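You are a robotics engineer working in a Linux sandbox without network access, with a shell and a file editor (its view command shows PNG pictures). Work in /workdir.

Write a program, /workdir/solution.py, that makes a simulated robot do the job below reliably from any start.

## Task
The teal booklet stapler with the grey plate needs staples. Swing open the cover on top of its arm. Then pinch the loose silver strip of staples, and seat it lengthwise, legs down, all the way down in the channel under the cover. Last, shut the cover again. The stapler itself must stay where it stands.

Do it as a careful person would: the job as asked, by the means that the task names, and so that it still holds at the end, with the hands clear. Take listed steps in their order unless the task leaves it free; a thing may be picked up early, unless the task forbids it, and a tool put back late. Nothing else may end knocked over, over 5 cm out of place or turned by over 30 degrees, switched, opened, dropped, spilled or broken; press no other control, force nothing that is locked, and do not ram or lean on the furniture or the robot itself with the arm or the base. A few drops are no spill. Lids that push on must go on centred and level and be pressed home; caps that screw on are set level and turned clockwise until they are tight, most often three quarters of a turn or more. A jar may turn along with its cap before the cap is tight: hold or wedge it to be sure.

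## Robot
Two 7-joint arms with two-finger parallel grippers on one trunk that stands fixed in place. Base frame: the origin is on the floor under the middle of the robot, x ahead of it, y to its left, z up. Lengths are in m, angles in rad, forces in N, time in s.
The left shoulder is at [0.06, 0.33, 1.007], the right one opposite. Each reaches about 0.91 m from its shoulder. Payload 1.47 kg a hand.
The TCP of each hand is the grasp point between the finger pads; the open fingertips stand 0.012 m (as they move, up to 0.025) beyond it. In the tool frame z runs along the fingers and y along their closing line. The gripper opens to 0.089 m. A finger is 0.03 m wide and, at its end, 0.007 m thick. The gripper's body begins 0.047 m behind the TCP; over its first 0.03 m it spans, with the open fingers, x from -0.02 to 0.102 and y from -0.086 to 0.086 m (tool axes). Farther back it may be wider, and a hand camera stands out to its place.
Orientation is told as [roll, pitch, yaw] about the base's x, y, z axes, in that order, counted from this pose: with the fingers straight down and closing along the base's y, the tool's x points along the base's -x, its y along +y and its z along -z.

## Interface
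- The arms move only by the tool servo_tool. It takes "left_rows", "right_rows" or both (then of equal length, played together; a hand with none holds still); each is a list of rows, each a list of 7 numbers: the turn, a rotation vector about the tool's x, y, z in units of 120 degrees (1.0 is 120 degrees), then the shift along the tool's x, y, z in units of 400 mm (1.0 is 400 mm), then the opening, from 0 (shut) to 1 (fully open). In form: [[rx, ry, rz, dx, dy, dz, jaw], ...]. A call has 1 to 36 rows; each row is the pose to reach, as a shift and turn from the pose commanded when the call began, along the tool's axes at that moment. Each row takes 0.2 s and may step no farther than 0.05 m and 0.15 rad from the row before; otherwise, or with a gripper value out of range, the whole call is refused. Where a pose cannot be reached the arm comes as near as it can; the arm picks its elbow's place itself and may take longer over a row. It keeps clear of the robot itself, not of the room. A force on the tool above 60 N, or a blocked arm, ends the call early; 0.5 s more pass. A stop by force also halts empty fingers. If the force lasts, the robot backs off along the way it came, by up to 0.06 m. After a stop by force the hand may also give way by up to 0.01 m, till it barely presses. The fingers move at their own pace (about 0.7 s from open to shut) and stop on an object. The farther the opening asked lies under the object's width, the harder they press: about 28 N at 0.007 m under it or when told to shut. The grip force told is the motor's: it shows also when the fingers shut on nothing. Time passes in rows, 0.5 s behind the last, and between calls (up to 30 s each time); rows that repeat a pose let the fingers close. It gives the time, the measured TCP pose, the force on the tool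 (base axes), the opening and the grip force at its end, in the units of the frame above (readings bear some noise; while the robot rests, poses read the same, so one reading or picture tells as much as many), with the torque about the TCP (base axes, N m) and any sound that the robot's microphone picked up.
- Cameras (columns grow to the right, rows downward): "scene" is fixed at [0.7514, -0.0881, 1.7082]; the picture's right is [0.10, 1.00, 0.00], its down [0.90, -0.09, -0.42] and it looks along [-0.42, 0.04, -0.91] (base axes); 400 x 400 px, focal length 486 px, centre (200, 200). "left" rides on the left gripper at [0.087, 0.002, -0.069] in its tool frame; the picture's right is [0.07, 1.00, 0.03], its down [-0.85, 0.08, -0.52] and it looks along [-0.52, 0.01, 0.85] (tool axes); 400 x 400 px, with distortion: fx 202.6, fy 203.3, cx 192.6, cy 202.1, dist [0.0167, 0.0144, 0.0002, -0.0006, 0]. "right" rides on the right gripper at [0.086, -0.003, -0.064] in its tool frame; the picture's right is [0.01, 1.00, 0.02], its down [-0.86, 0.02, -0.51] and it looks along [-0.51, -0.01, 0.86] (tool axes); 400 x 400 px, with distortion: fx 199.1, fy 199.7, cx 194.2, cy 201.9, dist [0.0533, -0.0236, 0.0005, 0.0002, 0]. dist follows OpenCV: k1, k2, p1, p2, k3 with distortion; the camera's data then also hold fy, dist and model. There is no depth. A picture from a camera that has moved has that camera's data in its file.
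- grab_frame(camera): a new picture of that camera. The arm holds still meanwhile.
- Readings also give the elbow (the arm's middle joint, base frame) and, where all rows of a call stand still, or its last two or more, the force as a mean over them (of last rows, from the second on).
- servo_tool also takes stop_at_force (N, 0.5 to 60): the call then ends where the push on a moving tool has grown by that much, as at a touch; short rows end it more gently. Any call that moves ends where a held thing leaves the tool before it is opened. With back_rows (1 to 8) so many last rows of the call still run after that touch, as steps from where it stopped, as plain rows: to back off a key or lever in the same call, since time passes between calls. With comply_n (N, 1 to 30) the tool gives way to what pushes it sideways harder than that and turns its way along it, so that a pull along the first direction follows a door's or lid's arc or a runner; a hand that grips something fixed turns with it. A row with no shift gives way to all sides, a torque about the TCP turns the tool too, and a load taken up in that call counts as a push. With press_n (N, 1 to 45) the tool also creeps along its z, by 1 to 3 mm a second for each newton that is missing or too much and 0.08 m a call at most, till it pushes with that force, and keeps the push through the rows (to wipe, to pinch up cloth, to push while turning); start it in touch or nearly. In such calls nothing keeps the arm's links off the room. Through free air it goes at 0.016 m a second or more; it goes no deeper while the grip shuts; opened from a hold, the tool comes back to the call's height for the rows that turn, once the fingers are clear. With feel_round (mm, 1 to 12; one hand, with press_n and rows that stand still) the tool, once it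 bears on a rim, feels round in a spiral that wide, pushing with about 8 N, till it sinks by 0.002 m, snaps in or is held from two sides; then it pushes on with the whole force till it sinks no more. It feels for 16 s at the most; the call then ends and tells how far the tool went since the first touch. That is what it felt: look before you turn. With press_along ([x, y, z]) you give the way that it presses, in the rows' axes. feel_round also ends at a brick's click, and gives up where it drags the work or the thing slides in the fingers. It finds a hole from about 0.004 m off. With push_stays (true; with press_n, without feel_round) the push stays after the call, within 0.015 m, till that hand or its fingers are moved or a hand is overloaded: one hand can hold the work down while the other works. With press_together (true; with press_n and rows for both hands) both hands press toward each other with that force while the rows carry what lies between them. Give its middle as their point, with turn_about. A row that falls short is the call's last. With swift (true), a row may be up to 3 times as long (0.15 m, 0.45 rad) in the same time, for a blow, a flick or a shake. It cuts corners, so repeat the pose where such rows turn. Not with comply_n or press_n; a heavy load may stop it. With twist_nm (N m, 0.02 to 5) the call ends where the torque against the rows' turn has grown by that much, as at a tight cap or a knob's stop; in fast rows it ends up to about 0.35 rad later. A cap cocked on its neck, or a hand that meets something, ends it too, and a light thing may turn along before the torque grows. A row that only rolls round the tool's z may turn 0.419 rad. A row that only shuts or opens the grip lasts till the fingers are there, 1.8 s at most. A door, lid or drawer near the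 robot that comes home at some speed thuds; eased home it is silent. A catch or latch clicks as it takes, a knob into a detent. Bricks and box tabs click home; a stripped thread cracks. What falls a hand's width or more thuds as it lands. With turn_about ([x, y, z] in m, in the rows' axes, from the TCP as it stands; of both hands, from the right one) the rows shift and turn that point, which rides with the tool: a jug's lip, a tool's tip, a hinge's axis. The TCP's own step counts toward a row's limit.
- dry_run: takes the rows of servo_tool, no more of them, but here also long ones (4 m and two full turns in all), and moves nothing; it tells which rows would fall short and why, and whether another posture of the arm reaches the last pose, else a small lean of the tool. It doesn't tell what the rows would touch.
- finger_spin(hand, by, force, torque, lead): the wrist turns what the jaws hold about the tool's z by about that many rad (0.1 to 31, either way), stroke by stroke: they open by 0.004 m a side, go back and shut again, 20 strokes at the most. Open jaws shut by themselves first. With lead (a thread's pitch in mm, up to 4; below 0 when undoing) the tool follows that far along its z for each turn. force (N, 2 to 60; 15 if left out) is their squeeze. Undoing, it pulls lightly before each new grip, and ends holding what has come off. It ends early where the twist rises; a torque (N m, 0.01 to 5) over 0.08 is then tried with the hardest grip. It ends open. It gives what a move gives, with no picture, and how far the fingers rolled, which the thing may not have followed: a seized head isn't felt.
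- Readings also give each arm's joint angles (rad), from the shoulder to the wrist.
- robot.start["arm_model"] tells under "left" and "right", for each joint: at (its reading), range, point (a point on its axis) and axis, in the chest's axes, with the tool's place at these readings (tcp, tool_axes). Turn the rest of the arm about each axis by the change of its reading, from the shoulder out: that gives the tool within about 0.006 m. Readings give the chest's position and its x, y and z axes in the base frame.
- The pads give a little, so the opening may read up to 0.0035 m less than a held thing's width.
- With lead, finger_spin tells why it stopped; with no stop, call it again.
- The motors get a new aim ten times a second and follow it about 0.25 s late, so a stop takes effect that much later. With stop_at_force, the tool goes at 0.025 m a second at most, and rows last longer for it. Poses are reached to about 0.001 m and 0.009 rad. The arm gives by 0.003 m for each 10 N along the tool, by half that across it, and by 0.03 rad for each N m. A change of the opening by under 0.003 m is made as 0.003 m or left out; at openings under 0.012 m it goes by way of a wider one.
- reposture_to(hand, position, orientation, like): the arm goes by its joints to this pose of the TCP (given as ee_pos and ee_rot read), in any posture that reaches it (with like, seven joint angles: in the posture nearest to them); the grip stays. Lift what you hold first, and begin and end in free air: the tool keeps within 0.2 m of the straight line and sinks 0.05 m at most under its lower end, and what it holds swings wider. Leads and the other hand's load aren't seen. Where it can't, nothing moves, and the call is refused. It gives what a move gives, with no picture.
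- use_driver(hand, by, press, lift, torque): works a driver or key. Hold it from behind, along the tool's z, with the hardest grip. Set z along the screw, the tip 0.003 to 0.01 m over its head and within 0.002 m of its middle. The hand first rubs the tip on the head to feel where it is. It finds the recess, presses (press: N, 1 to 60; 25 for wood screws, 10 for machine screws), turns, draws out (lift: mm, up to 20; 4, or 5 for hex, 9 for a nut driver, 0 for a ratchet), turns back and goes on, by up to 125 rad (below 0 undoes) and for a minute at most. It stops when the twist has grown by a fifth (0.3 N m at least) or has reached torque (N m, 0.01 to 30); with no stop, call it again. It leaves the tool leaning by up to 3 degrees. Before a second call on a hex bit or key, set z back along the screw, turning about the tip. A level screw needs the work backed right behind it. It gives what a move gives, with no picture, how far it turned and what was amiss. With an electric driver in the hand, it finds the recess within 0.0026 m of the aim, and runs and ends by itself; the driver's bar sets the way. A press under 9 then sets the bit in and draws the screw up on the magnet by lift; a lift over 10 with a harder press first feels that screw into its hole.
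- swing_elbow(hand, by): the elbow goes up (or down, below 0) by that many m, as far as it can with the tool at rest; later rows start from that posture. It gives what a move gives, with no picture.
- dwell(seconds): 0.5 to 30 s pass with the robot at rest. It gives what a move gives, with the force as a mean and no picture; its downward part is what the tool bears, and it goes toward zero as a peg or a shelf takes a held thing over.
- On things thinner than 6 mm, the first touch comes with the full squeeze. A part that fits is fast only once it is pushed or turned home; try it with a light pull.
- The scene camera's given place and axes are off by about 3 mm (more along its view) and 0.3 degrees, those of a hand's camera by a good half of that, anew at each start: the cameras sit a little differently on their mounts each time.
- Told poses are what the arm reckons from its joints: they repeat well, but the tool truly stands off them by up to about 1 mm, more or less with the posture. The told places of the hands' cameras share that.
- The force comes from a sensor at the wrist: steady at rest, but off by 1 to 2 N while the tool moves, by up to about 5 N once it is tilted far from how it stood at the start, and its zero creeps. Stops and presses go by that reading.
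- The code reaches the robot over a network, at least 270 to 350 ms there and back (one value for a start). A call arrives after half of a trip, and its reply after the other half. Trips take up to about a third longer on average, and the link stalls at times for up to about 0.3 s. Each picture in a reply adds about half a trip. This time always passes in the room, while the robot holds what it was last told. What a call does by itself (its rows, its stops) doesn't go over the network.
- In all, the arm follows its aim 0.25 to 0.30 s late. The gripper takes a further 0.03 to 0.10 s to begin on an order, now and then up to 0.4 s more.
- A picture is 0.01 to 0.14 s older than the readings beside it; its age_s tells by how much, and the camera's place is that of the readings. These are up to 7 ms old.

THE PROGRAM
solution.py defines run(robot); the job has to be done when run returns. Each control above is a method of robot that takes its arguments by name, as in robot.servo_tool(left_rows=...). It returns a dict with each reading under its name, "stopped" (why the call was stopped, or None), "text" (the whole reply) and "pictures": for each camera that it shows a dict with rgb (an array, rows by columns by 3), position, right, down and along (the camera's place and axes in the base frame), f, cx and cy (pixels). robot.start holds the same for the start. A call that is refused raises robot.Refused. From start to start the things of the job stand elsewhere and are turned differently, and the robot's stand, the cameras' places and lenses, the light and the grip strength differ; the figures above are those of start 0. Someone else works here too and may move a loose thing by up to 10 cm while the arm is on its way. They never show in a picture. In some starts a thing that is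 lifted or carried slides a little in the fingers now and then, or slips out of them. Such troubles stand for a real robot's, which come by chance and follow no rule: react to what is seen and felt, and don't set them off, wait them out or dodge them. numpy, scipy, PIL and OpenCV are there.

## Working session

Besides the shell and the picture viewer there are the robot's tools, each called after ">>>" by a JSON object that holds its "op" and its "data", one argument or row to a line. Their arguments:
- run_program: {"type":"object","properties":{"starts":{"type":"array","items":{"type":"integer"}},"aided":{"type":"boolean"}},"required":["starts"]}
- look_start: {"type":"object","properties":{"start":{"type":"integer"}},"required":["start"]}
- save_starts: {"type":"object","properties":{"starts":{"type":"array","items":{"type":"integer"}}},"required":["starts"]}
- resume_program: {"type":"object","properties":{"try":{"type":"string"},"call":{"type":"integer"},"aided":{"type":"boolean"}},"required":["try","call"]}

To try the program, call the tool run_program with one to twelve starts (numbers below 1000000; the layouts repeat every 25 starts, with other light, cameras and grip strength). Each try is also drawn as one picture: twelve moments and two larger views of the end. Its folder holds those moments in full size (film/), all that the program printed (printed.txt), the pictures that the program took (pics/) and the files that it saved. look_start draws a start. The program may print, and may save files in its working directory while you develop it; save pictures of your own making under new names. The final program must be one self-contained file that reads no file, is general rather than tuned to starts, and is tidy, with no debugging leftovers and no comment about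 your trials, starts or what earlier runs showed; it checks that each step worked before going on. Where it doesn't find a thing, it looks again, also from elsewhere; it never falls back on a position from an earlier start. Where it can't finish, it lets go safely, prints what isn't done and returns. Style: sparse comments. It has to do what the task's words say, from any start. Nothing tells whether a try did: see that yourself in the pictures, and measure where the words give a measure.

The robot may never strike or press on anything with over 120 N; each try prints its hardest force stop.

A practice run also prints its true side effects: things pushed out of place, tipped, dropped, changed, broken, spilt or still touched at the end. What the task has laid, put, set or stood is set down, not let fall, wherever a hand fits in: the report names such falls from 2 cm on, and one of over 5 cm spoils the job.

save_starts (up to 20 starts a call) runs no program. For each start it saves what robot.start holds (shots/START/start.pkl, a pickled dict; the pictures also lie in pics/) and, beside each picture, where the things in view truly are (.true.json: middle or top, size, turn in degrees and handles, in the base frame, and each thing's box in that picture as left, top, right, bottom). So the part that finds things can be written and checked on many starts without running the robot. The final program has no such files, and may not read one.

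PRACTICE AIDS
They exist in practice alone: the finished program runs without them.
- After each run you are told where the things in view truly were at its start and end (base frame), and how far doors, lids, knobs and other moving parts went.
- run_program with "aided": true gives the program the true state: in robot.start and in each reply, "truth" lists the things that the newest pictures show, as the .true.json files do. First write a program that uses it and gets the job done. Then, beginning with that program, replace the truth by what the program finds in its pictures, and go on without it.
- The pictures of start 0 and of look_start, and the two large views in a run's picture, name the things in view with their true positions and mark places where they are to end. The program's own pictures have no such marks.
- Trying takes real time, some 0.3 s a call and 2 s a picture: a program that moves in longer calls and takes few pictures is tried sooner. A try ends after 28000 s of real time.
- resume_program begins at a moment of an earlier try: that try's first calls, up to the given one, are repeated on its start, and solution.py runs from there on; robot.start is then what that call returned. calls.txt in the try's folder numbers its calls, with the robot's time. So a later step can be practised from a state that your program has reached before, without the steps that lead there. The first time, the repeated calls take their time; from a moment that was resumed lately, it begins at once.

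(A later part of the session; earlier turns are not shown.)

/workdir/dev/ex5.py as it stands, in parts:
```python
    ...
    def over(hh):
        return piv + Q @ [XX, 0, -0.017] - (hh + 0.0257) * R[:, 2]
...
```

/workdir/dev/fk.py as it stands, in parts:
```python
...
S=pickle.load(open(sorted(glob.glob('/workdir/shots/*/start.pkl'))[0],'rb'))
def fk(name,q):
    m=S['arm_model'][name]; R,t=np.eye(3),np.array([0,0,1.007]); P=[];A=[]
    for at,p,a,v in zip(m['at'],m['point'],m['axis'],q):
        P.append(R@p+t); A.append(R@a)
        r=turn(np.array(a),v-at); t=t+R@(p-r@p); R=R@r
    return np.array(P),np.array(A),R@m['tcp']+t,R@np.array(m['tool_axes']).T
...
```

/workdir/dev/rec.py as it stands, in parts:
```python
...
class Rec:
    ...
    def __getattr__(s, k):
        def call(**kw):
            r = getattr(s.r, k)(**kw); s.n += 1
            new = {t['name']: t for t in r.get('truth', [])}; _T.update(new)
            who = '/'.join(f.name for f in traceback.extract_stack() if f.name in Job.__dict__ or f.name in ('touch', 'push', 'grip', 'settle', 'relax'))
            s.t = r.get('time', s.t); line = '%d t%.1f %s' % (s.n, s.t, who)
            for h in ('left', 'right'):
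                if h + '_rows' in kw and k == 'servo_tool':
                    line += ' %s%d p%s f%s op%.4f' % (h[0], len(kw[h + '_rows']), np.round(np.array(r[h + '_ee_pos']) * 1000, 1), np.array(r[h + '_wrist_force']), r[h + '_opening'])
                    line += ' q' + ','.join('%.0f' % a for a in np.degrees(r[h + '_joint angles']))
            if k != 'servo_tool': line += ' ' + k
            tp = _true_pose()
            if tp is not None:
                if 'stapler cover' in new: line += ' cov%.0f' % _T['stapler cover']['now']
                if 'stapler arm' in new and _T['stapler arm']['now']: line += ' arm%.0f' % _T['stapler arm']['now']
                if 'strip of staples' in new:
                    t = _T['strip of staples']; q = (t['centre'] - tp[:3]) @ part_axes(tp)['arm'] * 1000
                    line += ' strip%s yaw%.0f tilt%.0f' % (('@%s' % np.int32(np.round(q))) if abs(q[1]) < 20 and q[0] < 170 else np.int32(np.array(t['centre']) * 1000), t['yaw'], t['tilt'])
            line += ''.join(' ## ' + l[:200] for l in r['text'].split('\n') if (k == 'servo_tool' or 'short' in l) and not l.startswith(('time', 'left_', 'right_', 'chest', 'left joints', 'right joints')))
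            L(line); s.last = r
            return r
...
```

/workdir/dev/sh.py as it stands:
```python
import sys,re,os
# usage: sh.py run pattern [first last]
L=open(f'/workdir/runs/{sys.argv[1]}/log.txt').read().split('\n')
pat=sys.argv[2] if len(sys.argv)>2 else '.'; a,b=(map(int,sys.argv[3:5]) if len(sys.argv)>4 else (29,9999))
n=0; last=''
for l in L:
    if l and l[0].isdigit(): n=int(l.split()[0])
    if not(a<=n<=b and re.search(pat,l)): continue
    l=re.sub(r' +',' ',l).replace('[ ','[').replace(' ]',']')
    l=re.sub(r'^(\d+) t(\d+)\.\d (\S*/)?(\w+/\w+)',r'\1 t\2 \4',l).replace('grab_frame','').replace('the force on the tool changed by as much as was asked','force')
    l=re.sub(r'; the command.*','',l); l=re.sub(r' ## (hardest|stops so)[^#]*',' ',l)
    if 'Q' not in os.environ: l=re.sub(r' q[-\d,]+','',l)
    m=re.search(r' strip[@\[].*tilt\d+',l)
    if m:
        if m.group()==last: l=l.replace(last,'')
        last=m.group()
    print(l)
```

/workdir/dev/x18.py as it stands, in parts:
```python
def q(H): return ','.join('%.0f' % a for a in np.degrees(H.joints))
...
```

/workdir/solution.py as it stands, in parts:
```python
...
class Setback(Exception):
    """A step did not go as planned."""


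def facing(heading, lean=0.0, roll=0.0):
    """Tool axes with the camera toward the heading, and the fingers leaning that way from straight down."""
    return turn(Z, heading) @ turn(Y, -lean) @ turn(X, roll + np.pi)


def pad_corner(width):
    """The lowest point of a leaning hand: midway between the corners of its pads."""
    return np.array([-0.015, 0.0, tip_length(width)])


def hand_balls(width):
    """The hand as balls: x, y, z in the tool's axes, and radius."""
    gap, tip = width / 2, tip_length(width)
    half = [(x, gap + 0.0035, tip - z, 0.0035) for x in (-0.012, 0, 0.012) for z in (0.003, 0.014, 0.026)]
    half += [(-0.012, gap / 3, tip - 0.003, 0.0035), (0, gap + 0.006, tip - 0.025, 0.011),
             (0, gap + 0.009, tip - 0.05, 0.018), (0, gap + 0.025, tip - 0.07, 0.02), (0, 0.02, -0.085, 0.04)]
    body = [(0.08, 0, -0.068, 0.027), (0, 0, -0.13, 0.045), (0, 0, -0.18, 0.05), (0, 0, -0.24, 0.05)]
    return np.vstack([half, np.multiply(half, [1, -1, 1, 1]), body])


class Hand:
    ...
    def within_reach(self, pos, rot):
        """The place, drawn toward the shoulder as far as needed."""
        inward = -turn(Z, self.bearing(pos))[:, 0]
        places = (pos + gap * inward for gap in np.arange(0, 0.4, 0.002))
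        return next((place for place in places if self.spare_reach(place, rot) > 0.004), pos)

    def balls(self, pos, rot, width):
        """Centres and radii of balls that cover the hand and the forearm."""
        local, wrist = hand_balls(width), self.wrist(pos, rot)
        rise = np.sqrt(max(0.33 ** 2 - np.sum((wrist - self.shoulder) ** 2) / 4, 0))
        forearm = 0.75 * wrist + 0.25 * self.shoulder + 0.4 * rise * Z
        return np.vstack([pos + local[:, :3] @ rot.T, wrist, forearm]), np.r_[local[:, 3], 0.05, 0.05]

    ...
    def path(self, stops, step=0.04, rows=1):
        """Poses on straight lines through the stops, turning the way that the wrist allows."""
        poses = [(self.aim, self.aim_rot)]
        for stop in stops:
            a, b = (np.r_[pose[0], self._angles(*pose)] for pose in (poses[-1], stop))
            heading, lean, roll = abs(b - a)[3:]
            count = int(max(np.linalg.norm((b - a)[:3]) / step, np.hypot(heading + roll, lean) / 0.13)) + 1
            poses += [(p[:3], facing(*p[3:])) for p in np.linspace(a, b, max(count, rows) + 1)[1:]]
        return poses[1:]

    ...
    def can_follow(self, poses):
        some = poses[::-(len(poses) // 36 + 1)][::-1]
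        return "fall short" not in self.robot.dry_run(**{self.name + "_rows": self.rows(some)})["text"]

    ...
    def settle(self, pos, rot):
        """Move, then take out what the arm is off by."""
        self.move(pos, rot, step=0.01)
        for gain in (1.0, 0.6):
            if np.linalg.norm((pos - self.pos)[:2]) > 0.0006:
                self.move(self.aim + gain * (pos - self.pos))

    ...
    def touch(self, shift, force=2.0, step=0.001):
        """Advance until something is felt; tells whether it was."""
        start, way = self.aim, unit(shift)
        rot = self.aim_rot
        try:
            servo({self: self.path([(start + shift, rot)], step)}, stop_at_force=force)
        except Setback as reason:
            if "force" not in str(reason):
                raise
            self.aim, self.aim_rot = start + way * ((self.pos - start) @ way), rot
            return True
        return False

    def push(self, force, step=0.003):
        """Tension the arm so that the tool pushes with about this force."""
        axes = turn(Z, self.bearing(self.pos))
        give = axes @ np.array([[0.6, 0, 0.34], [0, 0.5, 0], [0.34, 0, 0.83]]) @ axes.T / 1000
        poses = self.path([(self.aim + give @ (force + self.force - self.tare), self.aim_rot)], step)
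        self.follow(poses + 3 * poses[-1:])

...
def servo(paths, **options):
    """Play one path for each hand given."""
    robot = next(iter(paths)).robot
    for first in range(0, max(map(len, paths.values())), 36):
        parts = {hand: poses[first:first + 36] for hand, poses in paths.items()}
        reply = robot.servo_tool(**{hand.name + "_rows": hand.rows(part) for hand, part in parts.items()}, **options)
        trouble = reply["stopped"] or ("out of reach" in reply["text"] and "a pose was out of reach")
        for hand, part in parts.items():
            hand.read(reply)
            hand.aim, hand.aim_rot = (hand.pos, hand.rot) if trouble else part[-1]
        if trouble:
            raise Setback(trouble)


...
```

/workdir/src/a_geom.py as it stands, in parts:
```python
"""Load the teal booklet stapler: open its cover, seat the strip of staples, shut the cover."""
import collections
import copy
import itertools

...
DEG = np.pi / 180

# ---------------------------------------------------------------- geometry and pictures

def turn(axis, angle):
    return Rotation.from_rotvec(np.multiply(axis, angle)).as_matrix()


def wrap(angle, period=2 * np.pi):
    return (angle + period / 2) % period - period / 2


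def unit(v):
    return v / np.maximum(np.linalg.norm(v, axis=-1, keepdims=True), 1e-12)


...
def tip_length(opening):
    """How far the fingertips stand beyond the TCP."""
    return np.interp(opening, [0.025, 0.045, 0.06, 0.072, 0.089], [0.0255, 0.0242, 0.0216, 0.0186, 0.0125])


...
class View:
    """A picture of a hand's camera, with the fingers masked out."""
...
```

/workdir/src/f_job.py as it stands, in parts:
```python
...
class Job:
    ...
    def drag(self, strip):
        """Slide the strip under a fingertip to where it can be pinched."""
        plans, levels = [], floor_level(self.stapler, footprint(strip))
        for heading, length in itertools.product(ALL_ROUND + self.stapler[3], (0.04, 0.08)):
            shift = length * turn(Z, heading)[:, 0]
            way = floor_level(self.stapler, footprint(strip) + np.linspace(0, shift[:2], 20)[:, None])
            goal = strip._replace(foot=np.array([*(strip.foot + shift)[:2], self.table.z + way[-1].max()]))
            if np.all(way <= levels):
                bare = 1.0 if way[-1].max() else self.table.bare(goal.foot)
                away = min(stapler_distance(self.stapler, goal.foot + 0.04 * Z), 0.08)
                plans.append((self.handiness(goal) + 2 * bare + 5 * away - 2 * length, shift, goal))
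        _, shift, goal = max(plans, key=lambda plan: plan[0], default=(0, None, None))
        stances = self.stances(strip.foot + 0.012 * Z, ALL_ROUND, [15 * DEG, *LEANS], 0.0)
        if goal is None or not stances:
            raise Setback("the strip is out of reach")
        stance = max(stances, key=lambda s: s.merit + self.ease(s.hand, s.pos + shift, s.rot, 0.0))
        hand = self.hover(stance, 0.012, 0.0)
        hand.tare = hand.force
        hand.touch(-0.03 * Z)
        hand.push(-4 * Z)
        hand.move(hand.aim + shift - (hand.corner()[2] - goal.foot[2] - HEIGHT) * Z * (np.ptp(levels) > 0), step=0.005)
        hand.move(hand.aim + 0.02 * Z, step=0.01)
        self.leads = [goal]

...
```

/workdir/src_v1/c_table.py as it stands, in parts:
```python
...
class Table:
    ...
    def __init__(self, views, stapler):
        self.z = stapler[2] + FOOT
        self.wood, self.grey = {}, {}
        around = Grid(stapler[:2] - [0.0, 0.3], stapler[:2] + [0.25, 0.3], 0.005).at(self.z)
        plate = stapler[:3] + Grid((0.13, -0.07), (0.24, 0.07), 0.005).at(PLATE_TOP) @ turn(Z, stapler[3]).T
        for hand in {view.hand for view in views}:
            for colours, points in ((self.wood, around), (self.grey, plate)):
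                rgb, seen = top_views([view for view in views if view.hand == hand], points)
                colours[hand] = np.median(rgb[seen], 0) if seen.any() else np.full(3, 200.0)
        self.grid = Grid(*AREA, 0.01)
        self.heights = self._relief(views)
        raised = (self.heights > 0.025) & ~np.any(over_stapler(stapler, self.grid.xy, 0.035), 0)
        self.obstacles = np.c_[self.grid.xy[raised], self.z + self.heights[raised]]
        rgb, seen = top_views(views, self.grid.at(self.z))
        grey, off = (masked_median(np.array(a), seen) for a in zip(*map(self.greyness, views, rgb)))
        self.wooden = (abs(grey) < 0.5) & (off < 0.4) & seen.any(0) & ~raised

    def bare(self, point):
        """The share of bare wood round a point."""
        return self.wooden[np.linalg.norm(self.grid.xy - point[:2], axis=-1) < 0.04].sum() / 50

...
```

```bash
cd /workdir/dev; cat > post2.py <<'E'
from fk import *
import re
print(np.degrees(S['arm_model']['left']['range']).round().tolist())
rows=[]
for d in sorted(sum((glob.glob(f'/workdir/runs/{r}_*') for r in sys.argv[1:]),[])):
    for l in open(d+'/log.txt'):
        for m in re.finditer(r' ([lr])\d+ p\[[^\]]*\] f\[[^\]]*\] op\S+ q([-\d,]+)',l):
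            n='left' if m[1]=='l' else 'right'; q=np.array(eval(m[2])); P,A,p,R=fk(n,np.radians(q)); side=1 if n=='left' else -1
            u=unit(P[4]-P[0]); e=P[3]-P[0]; up=unit(Z-u*(u@Z)); sw=np.degrees(np.arctan2(e@np.cross(up,u)*side,e@up))
            sh=np.array([0.06,0.33*side,1.007]); x,y,_=(sh-p)@R; ax=R@turn(Z,np.arctan2(y,x)); w=p+ax@[0.076,0,-0.247]
            span=w-sh; rise=np.sqrt(max(0.33**2-span@span/4,0)); el=sh+span/2+rise*unit(Z-unit(span)*unit(span)[2]); f=unit(el-w)@ax
            rows.append((d.split('_start')[-1],l.split()[0],l.split()[2].split('/',1)[-1],sw,np.degrees(np.arctan2(f[0],-f[2])),np.degrees(np.arcsin(f[1])),q,np.hypot(x,y)))
D=np.array([(r[4],r[6][5]) for r in rows if abs(r[3])<12]); print(np.polyfit(*D.T,1),np.std(D[:,0]-D[:,1]))
for lo in range(-20,130,10):
    s=[abs(r[3]) for r in rows if lo<=r[4]<lo+10 and r[2].endswith('travel')]
    if s: print(lo,len(s),np.percentile(s,[50,90,100]).round())
for r in rows:
    if r[2].endswith('travel') and (abs(r[3])>40 or r[4]<35): print(*r[:3],'sw%.0f bend%.0f side%.0f'%r[3:6],r[6],'%.2f'%r[7])
E
python post2.py 089 092 | cut -c1-170
```

```text
[[-175.0, 175.0], [-116.0, 118.0], [-175.0, 175.0], [-3.0, 181.0], [-175.0, 175.0], [-95.0, 178.0], [-175.0, 175.0]]
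[ 0.7446 11.0282] 12.536174642048168
-20 5 [12. 22. 28.]
-10 10 [10. 24. 30.]
0 8 [1. 5. 6.]
10 18 [16. 28. 61.]
20 17 [11. 38. 54.]
30 13 [18. 50. 67.]
40 23 [28. 48. 69.]
50 34 [28. 69. 74.]
60 20 [52. 82. 90.]
70 13 [67. 74. 75.]
80 6 [54. 79. 86.]
90 90 [25. 61. 78.]
100 1 [82. 82. 82.]
0 52 park/travel sw53 bend91 side7 [ 36 -51 -28 121 -25  91  10] 0.34
0 57 reach_strip/sight_strip/hover/travel sw6 bend1 side-25 [ -11    9   38  132   89   14 -112] 0.35
0 60 reach_strip/hover/travel sw12 bend-3 side-27 [ -14   18   41  129   98   11 -128] 0.34
0 68 lay_in/travel sw18 bend31 side-25 [   1   32   35  104   45   24 -104] 0.52
0 89 travel sw10 bend34 side29 [-31  15  40 119  54  33 -97] 0.48
20 57 reach_strip/sight_strip/hover/park/travel sw40 bend90 side7 [ 24 -47 -23 122 -18  87   4] 0.34
20 59 reach_strip/sight_strip/hover/travel sw-1 bend21 side-27 [  17   22   -3  113   76   31 -107] 0.46
20 62 reach_strip/hover/travel sw-0 bend14 side-28 [  16   27    0  112   85   28 -115] 0.44
20 71 lay_in/travel sw0 bend29 side-25 [  23   25    0  107   67   34 -108] 0.50
20 79 reach_strip/hover/travel sw-13 bend-10 side3 [ 42  34 -23 118 -30 -18  37] 0.35
20 87 lay_in/travel sw69 bend47 side-22 [-16  74  76  87 -42  39 -59] 0.60
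20 98 park/travel sw71 bend91 side-6 [-127   58  148  119  -35   99   22] 0.34
20 107 travel sw1 bend19 side29 [ -17    2   18  132   72   30 -104] 0.41
5 57 park/travel sw50 bend90 side-8 [ 33 -50 -27 121 -23  89   9] 0.35
5 64 reach_strip/sight_strip/hover/travel sw61 bend72 side-26 [ 131  -65 -105   98  -20   57  -80] 0.58
5 67 reach_strip/hover/travel sw63 bend66 side-27 [ 132  -69 -108  100  -23   52  -81] 0.58
5 76 lay_in/travel sw57 bend46 side-22 [ 160  -65 -112   88  -27   33  -66] 0.60
5 85 park/travel sw61 bend91 side-8 [ 42 -54 -30 120 -29  93  15] 0.35
5 94 travel sw54 bend28 side26 [-63  55  78 117 -43  22 -25] 0.49
5 98 park/travel sw63 bend91 side8 [-136   55  150  120  -30   94   16] 0.35
7 53 park/travel sw50 bend90 side6 [ 34 -50 -27 121 -24  90  10] 0.34
7 60 reach_strip/sight_strip/hover/travel sw-15 bend17 side9 [ 32  50 -20  77  70  22 -68] 0.49
7 63 reach_strip/hover/travel sw-12 bend14 side10 [ 29  54 -15  75  74  20 -75] 0.47
7 93 park/travel sw50 bend90 side6 [-147   50  153  121  -24   90   10] 0.34
12 51 park/travel sw54 bend91 side8 [ 36 -51 -28 120 -25  91  11] 0.35
12 58 reach_strip/sight_strip/hover/travel sw-21 bend12 side-17 [ 50  36 -37 107 -24   3  56] 0.46
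12 61 reach_strip/hover/travel sw-26 bend10 side-19 [ 52  43 -40 106 -22   0  61] 0.44
12 64 reach_strip/sight_strip/hover/travel sw-22 bend15 side-18 [ 52  37 -39 106 -23   5  58] 0.47
12 70 reach_strip/hover/travel sw-13 bend13 side-13 [ 39  30 -26 115 -25   6  51] 0.46
12 80 lay_in/travel sw7 bend12 side14 [ -8  11  42 131  39   9 -78] 0.42
12 92 stroke_down/travel sw-47 bend52 side14 [-10 -50  39 136  32  52  -6] 0.41
12 97 press_home/travel sw-25 bend20 side8 [-89 -30 123 115  38  17  -8] 0.48
12 117 park/travel sw52 bend91 side-7 [-145   51  153  121  -24   91   10] 0.34
13 58 reach_strip/sight_strip/hover/travel sw0 bend3 side2 [ -3   7   0 139 -21  -1  21] 0.38
13 61 reach_strip/hover/travel sw-3 bend-4 side1 [  8  14 -12 139 -23  -9  23] 0.35
13 69 lay_in/travel sw18 bend29 side-23 [-31  21  59 125  27  21 -92] 0.47
13 78 stroke_down/travel sw-80 bend65 side26 [-33 -69  51 128  44  70   8] 0.42
13 83 press_home/travel sw-50 bend28 side16 [-77 -50 102 115  54  31   3] 0.50
13 90 travel sw-11 bend22 side-29 [ -98  -11  109  128   78   41 -104] 0.42
13 94 park/travel sw50 bend91 side-8 [-147   50  153  121  -23   90    9] 0.34
15 68 lay_in/travel sw2 bend27 side-29 [  21   17    8  118   69   34 -122] 0.47
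15 81 stroke_down/travel sw-41 bend66 side-27 [ -1 -44  39 132   7  55  35] 0.42
15 86 press_home/travel sw-22 bend27 side-16 [-89 -25 119 121   2  18  37] 0.49
15 94 travel sw-4 bend22 side28 [-116   -5  129  129   72   35 -102] 0.42
15 98 park/travel sw50 bend90 side6 [-146   50  153  121  -24   90   10] 0.34
18 53 park/travel sw48 bend92 side7 [ 32 -49 -27 121 -22  90   8] 0.34
18 86 press_home/travel sw3 bend29 side-16 [ 17  16   9 112 -47  29  71] 0.51
18 99 travel sw4 bend22 side27 [-27   6  37 127  65  28 -96] 0.43
19 52 park/travel sw48 bend91 side-5 [ 32 -49 -26 121 -23  90   8] 0.34
19 62 reach_strip/sight_strip/hover/travel sw1 bend19 side32 [ 26   8  10 131 -79  35 115] 0.40
19 65 reach_strip/hover/travel sw3 bend16 side33 [ 27  15  10 129 -86  36 124] 0.40
19 75 lay_in/travel sw67 bend36 side-23 [-23  71  76  95 -51  32 -42] 0.55
19 77 fell_into_channel/travel sw70 bend70 side-12 [ -3  74  76  61 -41  65 -58] 0.69
19 81 fell_into_channel/travel sw67 bend60 side-17 [-14  70  77  82 -41  55 -53] 0.63
19 86 park/travel sw75 bend91 side-8 [-125   60  148  119  -36   99   22] 0.35
19 93 reach_strip/drag/hover/travel sw24 bend-6 side-27 [ -3  45  34 116 -37 -22  -6] 0.33
19 99 reach_strip/sight_strip/hover/travel sw83 bend69 side-26 [-34  83  88  92 -43  62 -63] 0.60
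19 102 reach_strip/hover/travel sw82 bend64 side-26 [-34  85  84  94 -45  58 -65] 0.60
19 105 reach_strip/hover/travel sw90 bend69 side-30 [-36  93  86  93 -43  58 -70] 0.60
19 121 reach_strip/hover/travel sw72 bend62 side-27 [-33  77  78  98 -36  52 -68] 0.58
19 124 reach_strip/hover/travel sw80 bend67 side-31 [-36  85  80  98 -33  51 -74] 0.59
19 137 reach_strip/sight_strip/hover/travel sw73 bend90 side-24 [-29  78  78  78 -19  72 -88] 0.62
19 140 reach_strip/hover/travel sw67 bend80 side-21 [-27  75  73  81 -25  67 -86] 0.63
19 143 reach_strip/hover/travel sw72 bend85 side-23 [-28  80  75  79 -21  68 -91] 0.63
19 158 reach_strip/sight_strip/hover/travel sw8 bend-19 side-9 [  19   30   16  103 -138   10  133] 0.29
19 161 reach_strip/hover/travel sw11 bend-22 side-11 [  18   34   19  103 -142   15  136] 0.26
19 166 reach_strip/sight_strip/hover/travel sw4 bend-18 side-9 [  26   29    9  102 -138    8  137] 0.29
19 169 reach_strip/hover/travel sw7 bend-23 side-11 [  23   34   12  102 -147   13  144] 0.26
19 186 reach_strip/sight_strip/hover/travel sw18 bend-28 side2 [ -14   26   44  117 -148   14  132] 0.25
19 189 reach_strip/hover/travel sw20 bend-31 side14 [ -10   31   42  119 -145   25  133] 0.22
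19 203 reach_strip/sight_strip/hover/travel sw86 bend89 side-24 [-30  87  87  78 -32  75 -82] 0.62
19 206 reach_strip/hover/travel sw82 bend109 side-10 [  -8   89   82   39  -30  101 -102] 0.64
19 222 reach_strip/sight_strip/hover/travel sw12 bend-19 side-9 [  12   30   24  104 -134   12  126] 0.29
19 227 reach_strip/hover/travel sw-69 bend68 side19 [-92 -73 103  90  39  63  72] 0.61
19 237 lay_in/travel sw-65 bend63 side21 [-87 -66 100  95  37  57  57] 0.59
19 245 reach_strip/hover/travel sw62 bend91 side-13 [ -10   71   69   67  -29   84 -101] 0.63
19 253 lay_in/travel sw55 bend52 side-16 [ -9  63  66  80 -32  44 -63] 0.63
19 256 set_down/hover/travel sw10 bend12 side-0 [ 10  33  18 107 -40   8  30] 0.47
19 264 reach_strip/sight_strip/hover/travel sw-3 bend-3 side0 [ 28  28  -6 113 -47  -9  43] 0.39
19 267 reach_strip/hover/travel sw-9 bend-8 side-1 [ 36  36 -15 112 -43 -16  44] 0.36
19 276 lay_in/travel sw73 bend54 side-21 [-15  76  79  81 -41  45 -63] 0.62
19 279 set_down/hover/travel sw-10 bend-7 side-1 [ 37  34 -19 109 -60 -16  60] 0.37
19 287 reach_strip/sight_strip/hover/travel sw1 bend-3 side-1 [ 20  29   2 108 -74  -6  67] 0.39
19 290 reach_strip/hover/travel sw-19 bend-9 side-1 [ 46  39 -31 107 -65 -22  71] 0.35
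19 298 lay_in/travel sw74 bend54 side-21 [-15  77  80  81 -43  46 -63] 0.62
19 301 set_down/hover/travel sw-0 bend-7 side0 [  21   35    0   98 -110   -6  104] 0.36
21 81 stroke_down/travel sw-73 bend57 side-7 [-45 -72  31 144  49  75 -34] 0.34
21 86 press_home/travel sw-61 bend12 side-4 [-81 -58  87 128  88  46 -46] 0.41
21 102 park/travel sw-78 bend91 side6 [-98 -60  31 117  44 109 -62] 0.34
22 58 reach_strip/sight_strip/hover/travel sw1 bend6 side-30 [   5    4    8  136   87   25 -115] 0.36
22 61 reach_strip/hover/travel sw1 bend1 side-31 [   5   10    8  135   96   25 -127] 0.34
22 64 reach_strip/sight_strip/hover/travel sw1 bend7 side-30 [   5    4    8  136   86   26 -115] 0.36
22 70 reach_strip/hover/travel sw-1 bend21 side-38 [   0    6   -5  140   79   41 -130] 0.37
22 94 press_home/travel sw8 bend33 side-20 [  1  14  33 117 -57  39  86] 0.49
22 102 travel sw0 bend8 side25 [ 19  -4  -2 138  77  21 -98] 0.36
4 54 park/travel sw44 bend91 side7 [ 28 -48 -25 122 -20  88   6] 0.34
4 62 reach_strip/drag/hover/travel sw30 bend-7 side-16 [-37  35  60 125  55 -16 -84] 0.35
4 68 reach_strip/sight_strip/hover/travel sw24 bend18 side-30 [-56  25  73 132  45  12 -92] 0.42
4 71 reach_strip/hover/travel sw32 bend12 side-31 [-51  34  69 133  43   4 -96] 0.40
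4 79 lay_in/travel sw33 bend33 side-23 [ -9  43  52 101  11  19 -81] 0.54
4 95 press_home/travel sw1 bend23 side-12 [ 16  13   5 117 -42  21  58] 0.48
6 58 reach_strip/sight_strip/hover/travel sw28 bend-19 side-14 [125 -28 -91 152  41 -26 -61] 0.27
6 61 reach_strip/hover/travel sw38 bend-25 side-19 [ 135  -39 -104  152   33  -33  -64] 0.25
6 71 lay_in/travel sw48 bend49 side-21 [ 175  -59 -120   86  -10   34  -78] 0.61
6 82 park/travel sw75 bend74 side-15 [176 -62 -90  62 -36  66 -56] 0.68
6 84 park/travel sw75 bend74 side-15 [176 -62 -90  62 -36  66 -56] 0.68
6 86 park/travel sw74 bend74 side-15 [175 -61 -90  62 -36  66 -56] 0.68
6 88 park/travel sw74 bend74 side-15 [176 -61 -90  62 -36  66 -56] 0.68
6 90 park/travel sw72 bend75 side-15 [175 -60 -92  62 -33  66 -56] 0.68
6 92 park/travel sw72 bend75 side-15 [176 -60 -92  61 -33  66 -56] 0.69
8 57 reach_strip/sight_strip/hover/travel sw5 bend8 side2 [  3  17  18 125 -43   5  38] 0.42
8 60 reach_strip/hover/travel sw2 bend1 side1 [ 13  23   6 124 -51  -2  45] 0.40
8 70 lay_in/travel sw31 bend22 side-12 [-11  40  52 106 -37  17 -22] 0.51
8 80 park/travel sw71 bend91 side-8 [-129   58  148  119  -34   97   20] 0.35
8 87 press_home/travel sw18 bend17 side-5 [-23  23  49 116 -58  22  53] 0.47
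8 100 travel sw70 bend53 side28 [-62  69  86 107 -39  45 -48] 0.55
8 104 park/travel sw63 bend91 side8 [-136   55  150  120  -30   94   16] 0.35
9 139 reach_strip/sight_strip/hover/travel sw26 bend29 side-17 [-41  34  52 113  -7  19 -39] 0.51
9 142 reach_strip/hover/travel sw25 bend19 side-16 [-34  36  45 116  -9  10 -35] 0.48
9 145 reach_strip/hover/travel sw25 bend19 side-16 [-34  36  45 116  -9  10 -35] 0.48
9 158 reach_strip/sight_strip/hover/travel sw46 bend47 side-35 [-65  51  67 112  16  26 -90] 0.53
9 161 reach_strip/hover/travel sw27 bend33 side-21 [-46  37  48 113   9  22 -68] 0.52
9 164 reach_strip/hover/travel sw50 bend31 side-37 [-65  56  67 119  14  10 -88] 0.47
9 167 reach_strip/hover/travel sw25 bend33 side-21 [-45  36  47 113  10  22 -68] 0.52
9 170 reach_strip/hover/travel sw49 bend32 side-37 [-65  56  66 119  15  11 -89] 0.47
9 232 park/travel sw-64 bend90 side-7 [-87 -55  30 119  39 102 -56] 0.34
9 254 set_down/hover/travel sw-61 bend95 side6 [-142  -71  114   52   39   93  -68] 0.65
9 286 press_home/travel sw-12 bend24 side11 [-120  -22  147  113   -9   16   32] 0.50
9 301 park/travel sw50 bend90 side-6 [-147   50  153  121  -24   90    9] 0.34
```

```bash
cd /workdir; rm -rf src_v2; cp -r src src_v2
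python - <<'E'
import re
def sub(f,a,b,n=1):
    s=open(f).read(); assert s.count(a)>=1,(f,a); 
    if n==1: assert s.count(a)==1,(f,a,s.count(a))
    open(f,'w').write(s.replace(a,b))
sub('src/a_geom.py','import collections\n','import collections\nimport contextlib\n')
f='src/c_table.py'
sub(f,'''        self.obstacles = np.c_[self.grid.xy[raised], self.z + self.heights[raised]]
''','''        solid = raised[..., None] & (np.arange(-0.005, 0.6, self.grid.step) < self.heights[..., None])
        self.gaps = ndimage.distance_transform_edt(~solid, sampling=self.grid.step)
''')
sub(f,'''    def bare(self, point):''','''    def distance(self, points):
        """How far the points are from everything on the table but the stapler."""
        cells = (points - [*self.grid.low, self.z]) / self.grid.step
        return ndimage.map_coordinates(self.gaps, cells.T, order=1, mode="nearest")

    def bare(self, point):''')
E
cat > src/e_hand.py <<'E'


# ---------------------------------------------------------------- the hands

FULLY_OPEN, TIP = 0.0889, 0.0257
HOME_JOINTS = np.radians([-48, -42, 15, 121, 19, 88, -35])
# The wrist and the forearm as balls: outward along the wrist's axis, toward the elbow, and radius.
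ARM_BALLS = np.array([(-0.025, 0, 0.047), (0.055, 0, 0.047), (0.055, 0.065, 0.04), (0, 0.14, 0.05), (0, 0.22, 0.05)])


class Setback(Exception):
    """A step did not go as planned."""


def facing(heading, lean=0.0, roll=0.0):
    """Tool axes with the camera toward the heading, and the fingers leaning that way from straight down."""
    return turn(Z, heading) @ turn(Y, -lean) @ turn(X, roll + np.pi)


def pad_corner(width):
    """The lowest point of a leaning hand: midway between the corners of its pads."""
    return np.array([-0.015, 0.0, tip_length(width)])


def hand_balls(width):
    """The hand as balls: x, y, z in the tool's axes, and radius."""
    gap, tip = width / 2, tip_length(width)
    half = [(x, gap + 0.0035, tip - z, 0.0035) for x in (-0.012, 0, 0.012) for z in (0.003, 0.014, 0.026)]
    half += [(-0.012, gap / 3, tip - 0.003, 0.0035), (0, gap + 0.006, tip - 0.025, 0.011),
             (0, gap + 0.009, tip - 0.05, 0.018), (0, gap + 0.025, tip - 0.07, 0.02), (0, 0.02, -0.085, 0.04)]
    body = [(0.08, 0, -0.068, 0.027), (-0.05, 0, -0.11, 0.02),
            (0, 0, -0.13, 0.045), (0, 0, -0.18, 0.05), (0, 0, -0.24, 0.05)]
    return np.vstack([half, np.multiply(half, [1, -1, 1, 1]), body])


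class Hand:
    def __init__(self, robot, name):
        self.robot, self.name, self.mate = robot, name, None
        self.side = 1 if name == "left" else -1
        self.shoulder = np.array([0.06, 0.33 * self.side, 1.007])
        self.home = np.array([0.36, 0.42 * self.side, 1.17]), facing(0, 15 * DEG)
        self.mount_error, self.tare = np.zeros(3), np.zeros(3)
        self.read(robot.start)
        self.aim, self.aim_rot, self.width = self.pos, self.rot, FULLY_OPEN

    def read(self, reply):
        self.pos = np.array(reply[self.name + "_ee_pos"], float)
        self.rot = Rotation.from_euler("xyz", reply[self.name + "_ee_rot"]).as_matrix() @ facing(np.pi)
        self.force = np.array(reply[self.name + "_wrist_force"], float)
        self.opening, self.joints = reply[self.name + "_opening"], np.array(reply[self.name + "_joint angles"])
        self.text = reply.get("text") or ""

    def heed(self, reply):
        """Take in the readings after a move. A stop leaves both hands aiming where they are."""
        for hand in (self, self.mate):
            hand.read(reply)
            if reply["stopped"]:
                hand.aim, hand.aim_rot = hand.pos, hand.rot
        if reply["stopped"]:
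            raise Setback(reply["stopped"])

    def look(self):
        return View(self.robot.grab_frame(camera=self.name)["pictures"][self.name], self)

    def corner(self):
        return self.pos + self.rot @ pad_corner(self.opening)

    # The arm's shape

    def bearing(self, pos):
        return np.arctan2(pos[1] - self.shoulder[1], pos[0] - self.shoulder[0])

    def _way_to_shoulder(self, pos, rot):
        x, y, _ = (self.shoulder - pos) @ rot
        return np.arctan2(y, x)

    def slew(self):
        """How far the wrist stands round the tool from the shoulder's side."""
        return wrap(np.pi + self.side * self.joints[6] - self._way_to_shoulder(self.pos, self.rot))

    def wrist(self, pos, rot, slew=0.0):
        """The wrist's place, the tool's axes turned with x toward it, and the way on to the raised elbow."""
        axes = rot @ turn(Z, self._way_to_shoulder(pos, rot) + slew)
        place = pos + axes @ (0.076, 0, -0.247)
        span = self.shoulder - place
        rise = np.sqrt(max(0.33 ** 2 - span @ span / 4, 0))
        return place, axes, unit(span / 2 + rise * unit(Z - span * span[2] / (span @ span)))

    def wrist_bend(self, pos, rot):
        """Below zero the wrist would have to flip over."""
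        _, axes, onward = self.wrist(pos, rot)
        return np.arctan2(onward @ axes[:, 0], -onward @ axes[:, 2])

    def spare_reach(self, pos, rot):
        return 0.649 - np.linalg.norm(self.wrist(pos, rot)[0] - self.shoulder)

    def within_reach(self, pos, rot):
        """The place, drawn toward the shoulder as far as needed."""
        inward = -turn(Z, self.bearing(pos))[:, 0]
        places = (pos + gap * inward for gap in np.arange(0, 0.4, 0.002))
        return next((place for place in places if self.spare_reach(place, rot) > 0.004), pos)

    def balls(self, pos, rot, width, slews):
        """Centres and radii of balls that cover the hand and the forearm."""
        local = hand_balls(width)
        centres = [pos + local[:, :3] @ rot.T]
        for place, axes, onward in (self.wrist(pos, rot, slew) for slew in slews):
            centres.append(place + ARM_BALLS[:, :2] @ [self.side * axes[:, 1], onward])
        return np.vstack(centres), np.r_[local[:, 3], np.tile(ARM_BALLS[:, 2], len(slews))]

    # Moving

    def _angles(self, pos, rot):
        heading, pitch, roll = Rotation.from_matrix(rot @ turn(X, np.pi)).as_euler("ZYX")
        middle = self.bearing(pos) - 0.2 * self.side
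        return middle + wrap(heading - middle), -pitch, roll

    def path(self, stops, step=0.04, rows=1):
        """Poses on straight lines through the stops, turning the way that the wrist allows."""
        poses = [(self.aim, self.aim_rot)]
        for stop in stops:
            a, b = (np.r_[pose[0], self._angles(*pose)] for pose in (poses[-1], stop))
            heading, lean, roll = abs(b - a)[3:]
            count = int(max(np.linalg.norm((b - a)[:3]) / step, np.hypot(heading + roll, lean) / 0.13)) + 1
            poses += [(p[:3], facing(*p[3:])) for p in np.linspace(a, b, max(count, rows) + 1)[1:]]
        return poses[1:]

    def rows(self, poses):
        return [np.r_[Rotation.from_matrix(self.aim_rot.T @ rot).as_rotvec() / (120 * DEG),
                      (pos - self.aim) @ self.aim_rot / 0.4, self.width / FULLY_OPEN].tolist() for pos, rot in poses]

    def can_follow(self, poses):
        return "fall short" not in self.robot.dry_run(**{self.name + "_rows": self.rows(poses)})["text"]

    def follow(self, poses):
        servo({self: poses})

    def move(self, pos, rot=None, step=0.04):
        self.follow(self.path([(pos, self.aim_rot if rot is None else rot)], step))

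    def shift(self, by, step=0.04):
        """A move in free air, kept within reach."""
        self.move(self.within_reach(self.aim + by, self.aim_rot), step=step)

    def settle(self, pos, rot):
        """Move, then take out what the arm is off by."""
        self.move(pos, rot, step=0.01)
        for gain in (1.0, 0.6):
            if np.linalg.norm((pos - self.pos)[:2]) > 0.0006:
                self.move(self.aim + gain * (pos - self.pos))

    def raise_elbow(self):
        if abs(np.prod(np.sin(self.joints[1:3]))) > 0.4:
            with contextlib.suppress(self.robot.Refused):
                self.heed(self.robot.swing_elbow(hand=self.name, by=0.3))

    def unwind(self):
        """Go home from high up by the joints. A flipped wrist is first stretched out, so that it can turn back."""
        if abs(self.joints[4]) > 90 * DEG:
            with contextlib.suppress(Setback):
                self.move(np.array([0.5, 0.46 * self.side, 1.3]), facing(0, 80 * DEG))
        pos, rot = self.home
        angles = Rotation.from_matrix(rot @ facing(np.pi).T).as_euler("xyz")
        self.heed(self.robot.reposture_to(hand=self.name, position=pos.tolist(), orientation=angles.tolist(),
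                                          like=HOME_JOINTS.tolist()))
        self.aim, self.aim_rot = self.pos, self.rot

    # Gripping and feeling

    def grip(self, width):
        self.width = width
        self.follow([(self.aim, self.aim_rot)])

    def touch(self, shift, force=2.0, step=0.001):
        """Advance until something is felt; tells whether it was."""
        start, rot, way = self.aim, self.aim_rot, unit(shift)
        try:
            servo({self: self.path([(start + shift, rot)], step)}, stop_at_force=force)
        except Setback as reason:
            if "force" not in str(reason):
                raise
            self.aim, self.aim_rot = start + way * ((self.pos - start) @ way), rot
            return True
        return False

    def push(self, force, step=0.003):
        """Tension the arm so that the tool pushes with about this force."""
        axes = turn(Z, self.bearing(self.pos))
        give = axes @ np.array([[0.6, 0, 0.34], [0, 0.5, 0], [0.34, 0, 0.83]]) @ axes.T / 1000
        poses = self.path([(self.aim + give @ (force + self.force - self.tare), self.aim_rot)], step)
        self.follow(poses + 3 * poses[-1:])

    def bear_down(self, force):
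        """Build up a downward push in steps, so that the fingertips do not skid."""
        for _ in range(4):
            felt = self.force[2] - self.tare[2]
            if felt < force - 4:
                self.push(-min(force, 1.5 * max(felt, 0) + 7) * Z)

    def relax(self):
        if np.linalg.norm(self.aim - self.pos) > 0.003:
            self.move(self.pos, step=0.005)


def servo(paths, **options):
    """Play one path for each hand given."""
    leader = next(iter(paths))
    for first in range(0, len(paths[leader]), 36):
        parts = {hand: poses[first:first + 36] for hand, poses in paths.items()}
        rows = {hand.name + "_rows": hand.rows(part) for hand, part in parts.items()}
        leader.heed(leader.robot.servo_tool(**rows, **options))
        short = "out of reach" in leader.text
        for hand, part in parts.items():
            hand.aim, hand.aim_rot = (hand.pos, hand.rot) if short else part[-1]
        if short:
            raise Setback("a pose was out of reach")


def move_both(goals):
    rows = max(len(hand.path([goal])) for hand, goal in goals.items())
    servo({hand: hand.path([goal], rows=rows) for hand, goal in goals.items()})
E
grep -ho '## [^#]*' runs/09*/log.txt runs/089*/log.txt | sed 's/[-0-9.]\+/N/g' | sort | uniq -c | sort -rn | cut -c1-260 | head -30; Q=1 python dev/sh.py 092_start4 . 29 56 | cut -c1-150
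```

```text
    133 ## stops so far: N
     68 ## stopped in row N (left hand): the force on the tool changed by as much as was asked; the commanded pose now lies on the row's line, as far along as the tool got
     55 ## hardest press of base, trunk or arm so far: N N 
     20 ## stopped in row N (right hand): the force on the tool changed by as much as was asked; the commanded pose now lies on the row's line, as far along as the tool got
     19 ## stops so far: N 
     12 ## heard: click
      6 ## stopped in row N (left hand): the held thing left the tool; the commanded pose is now the measured one
      6 ## left hand would fall short: row N, N (row N: joint N at its end (N is at the shoulder); short by N m and N rad; another posture of the arm reaches the last pose)
      6 ## left hand out of reach, approached as far as the arm can: row N (row N: joint N at its end (N is at the shoulder); short by N m and N rad)
      5 ## the left forearm leant on something, up to N N 
      2 ## the right wrist leant on something, up to N N 
      2 ## stopped in row N (left hand): the arm was blocked (forearm on something outside); the commanded pose is now the measured one
      2 ## heard: thud 
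      1 ## the right forearm leant on something, up to N N 
      1 ## the right forearm leant on something, up to N N
      1 ## the left forearm leant on something, up to N N
      1 ## stopped in row N (right hand): the held thing left the tool; the commanded pose is now the measured one
      1 ## stopped in row N (right hand): the arm was blocked; the commanded pose is now the measured one
      1 ## heard: thud, click
29 t31 park/travel dry_run cov-0 strip[656 190 812] yaw-148 tilt0
30 t44 park/travel r11 p[359.7 -419.3 1169.6] f[-0.9 0.1 0.4] op0.0887 q9,-43,-16,122,-10,85,-5 cov-0
31 t48 open_cover/hold_plate l13 p[681.5 -81.2 948.3] f[0.7 -0.1 -0.5] op0.0000 q11,53,29,54,8,62,37 cov-0
32 t48 open_cover/hold_plate  cov-0
 fit [501.4 -118.4 856.9 -2. -0.7] d [-0.5 -1. 0.1 -0.2 0.] ag 0.72 err [-0.6 -0.4 -0.1 -0.1 -0.7]
33 t51 open_cover/hold_plate l5 p[680.8 -82.9 860.2] f[0.3 0.2 -0.2] op0.0000 q11,57,28,62,9,52,32 cov-0
34 t54 hold_plate/touch l13 p[681.3 -83.1 846.3] f[-0.1 0. 0.4] op0.0000 q11,59,28,62,9,50,32 cov-0 ## stopped in row 10 (left hand): force
35 t56 hold_plate/push l6 p[680.6 -82.5 845.8] f[0.6 0.1 6.2] op0.0000 q10,58,28,63,9,49,31 cov-0
36 t58 hold_plate/push l7 p[680.2 -82.2 845.5] f[2.9 -2.1 13.6] op0.0000 q10,57,29,65,9,47,30 cov-0
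37 t61 hold_plate/push l8 p[679.6 -82.2 845.3] f[0.7 -0.8 28.] op0.0000 q9,56,30,67,10,45,29 cov-0
38 t65.7 open_cover r15 p[600.4 -121.4 937.7] f[-2.1 0.1 -1.] op0.0464 q-10,9,33,124,-52,23,67 cov-0
39 t65.7 open_cover  cov-0
 fit [502. -118.1 856.8 -1.8 -0.9] d [0.6 0.3 -0.1 0.2 -0.2] ag 0.72 err [-0. -0.1 -0.2 0.1 -0.9]
40 t68.1 open_cover r5 p[630.4 -122.2 896.5] f[-2.2 -0.2 -0.4] op0.0464 q-6,19,28,118,-63,22,75 cov-0
41 t69 open_cover/grip r1 p[629.9 -122.4 896.7] f[-1.7 -1.5 -0.5] op0.0320 q-6,19,28,118,-63,22,75 cov-0
42 t71 pull_catch/push r4 p[629.9 -122.4 896.8] f[-4.7 -2.3 -2.5] op0.0320 q-6,19,28,118,-63,22,74 cov0
43 t72 pull_catch/push r4 p[629.9 -122.5 897.1] f[-4.3 0.9 -9.5] op0.0320 q-6,19,28,118,-62,22,74 cov0
44 t74 pull_catch/push r4 p[629.9 -122.5 897.2] f[-0.1 2.3 -9.1] op0.0320 q-6,19,28,118,-62,22,74 cov0
45 t76 pull_catch/push r5 p[629.8 -122.3 897.4] f[0.1 -1.8 -13.9] op0.0320 q-6,19,28,118,-62,22,74 cov0
46 t78 pull_catch/push r4 p[629.3 -121. 906.5] f[-5.6 -2.8 -1.8] op0.0320 q-7,17,29,118,-61,23,73 cov4
47 t84.3 open_cover r27 p[444.7 -115. 1001.4] f[-3.8 -1. 4.2] op0.0320 q-28,-57,60,162,-43,-9,91 cov97
48 t85 open_cover/relax r1 p[444.6 -115. 1001.3] f[-1.8 0. -2.8] op0.0320 q-28,-56,60,162,-43,-8,91 cov97
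49 t86 open_cover/grip r1 p[444.1 -115. 1001.7] f[-3.3 -0.7 -1.4] op0.0504 q-27,-55,59,162,-43,-7,90 cov97
50 t88.1 open_cover r3 p[398.3 -114.7 1021.7] f[-3.4 -0.6 -1.6] op0.0504 q-4,-56,46,165,-44,8,87 cov97
51 t88.1 open_cover  cov97
52 t90.8 open_cover r3 p[420.7 -145. 1126.9] f[-3.5 -0.6 -1.1] op0.0504 q7,-53,24,157,-41,19,67 cov97
53 t90 park/travel dry_run cov97
54 t94 park/travel r13 p[359.9 -419.7 1169.8] f[-1. 0.2 0.1] op0.0504 q28,-48,-25,122,-20,88,6 cov97
55 t96 release_plate/relax l7 p[680.3 -81.4 846.] f[0.6 1.3 2.3] op0.0000 q10,58,28,63,9,50,32 cov97
56 t99 open_cover/release_plate l9 p[595.4 -6.1 1106.6] f[0.4 -0.1 0.2] op0.0000 q-3,23,33,76,18,70,35 cov97
```

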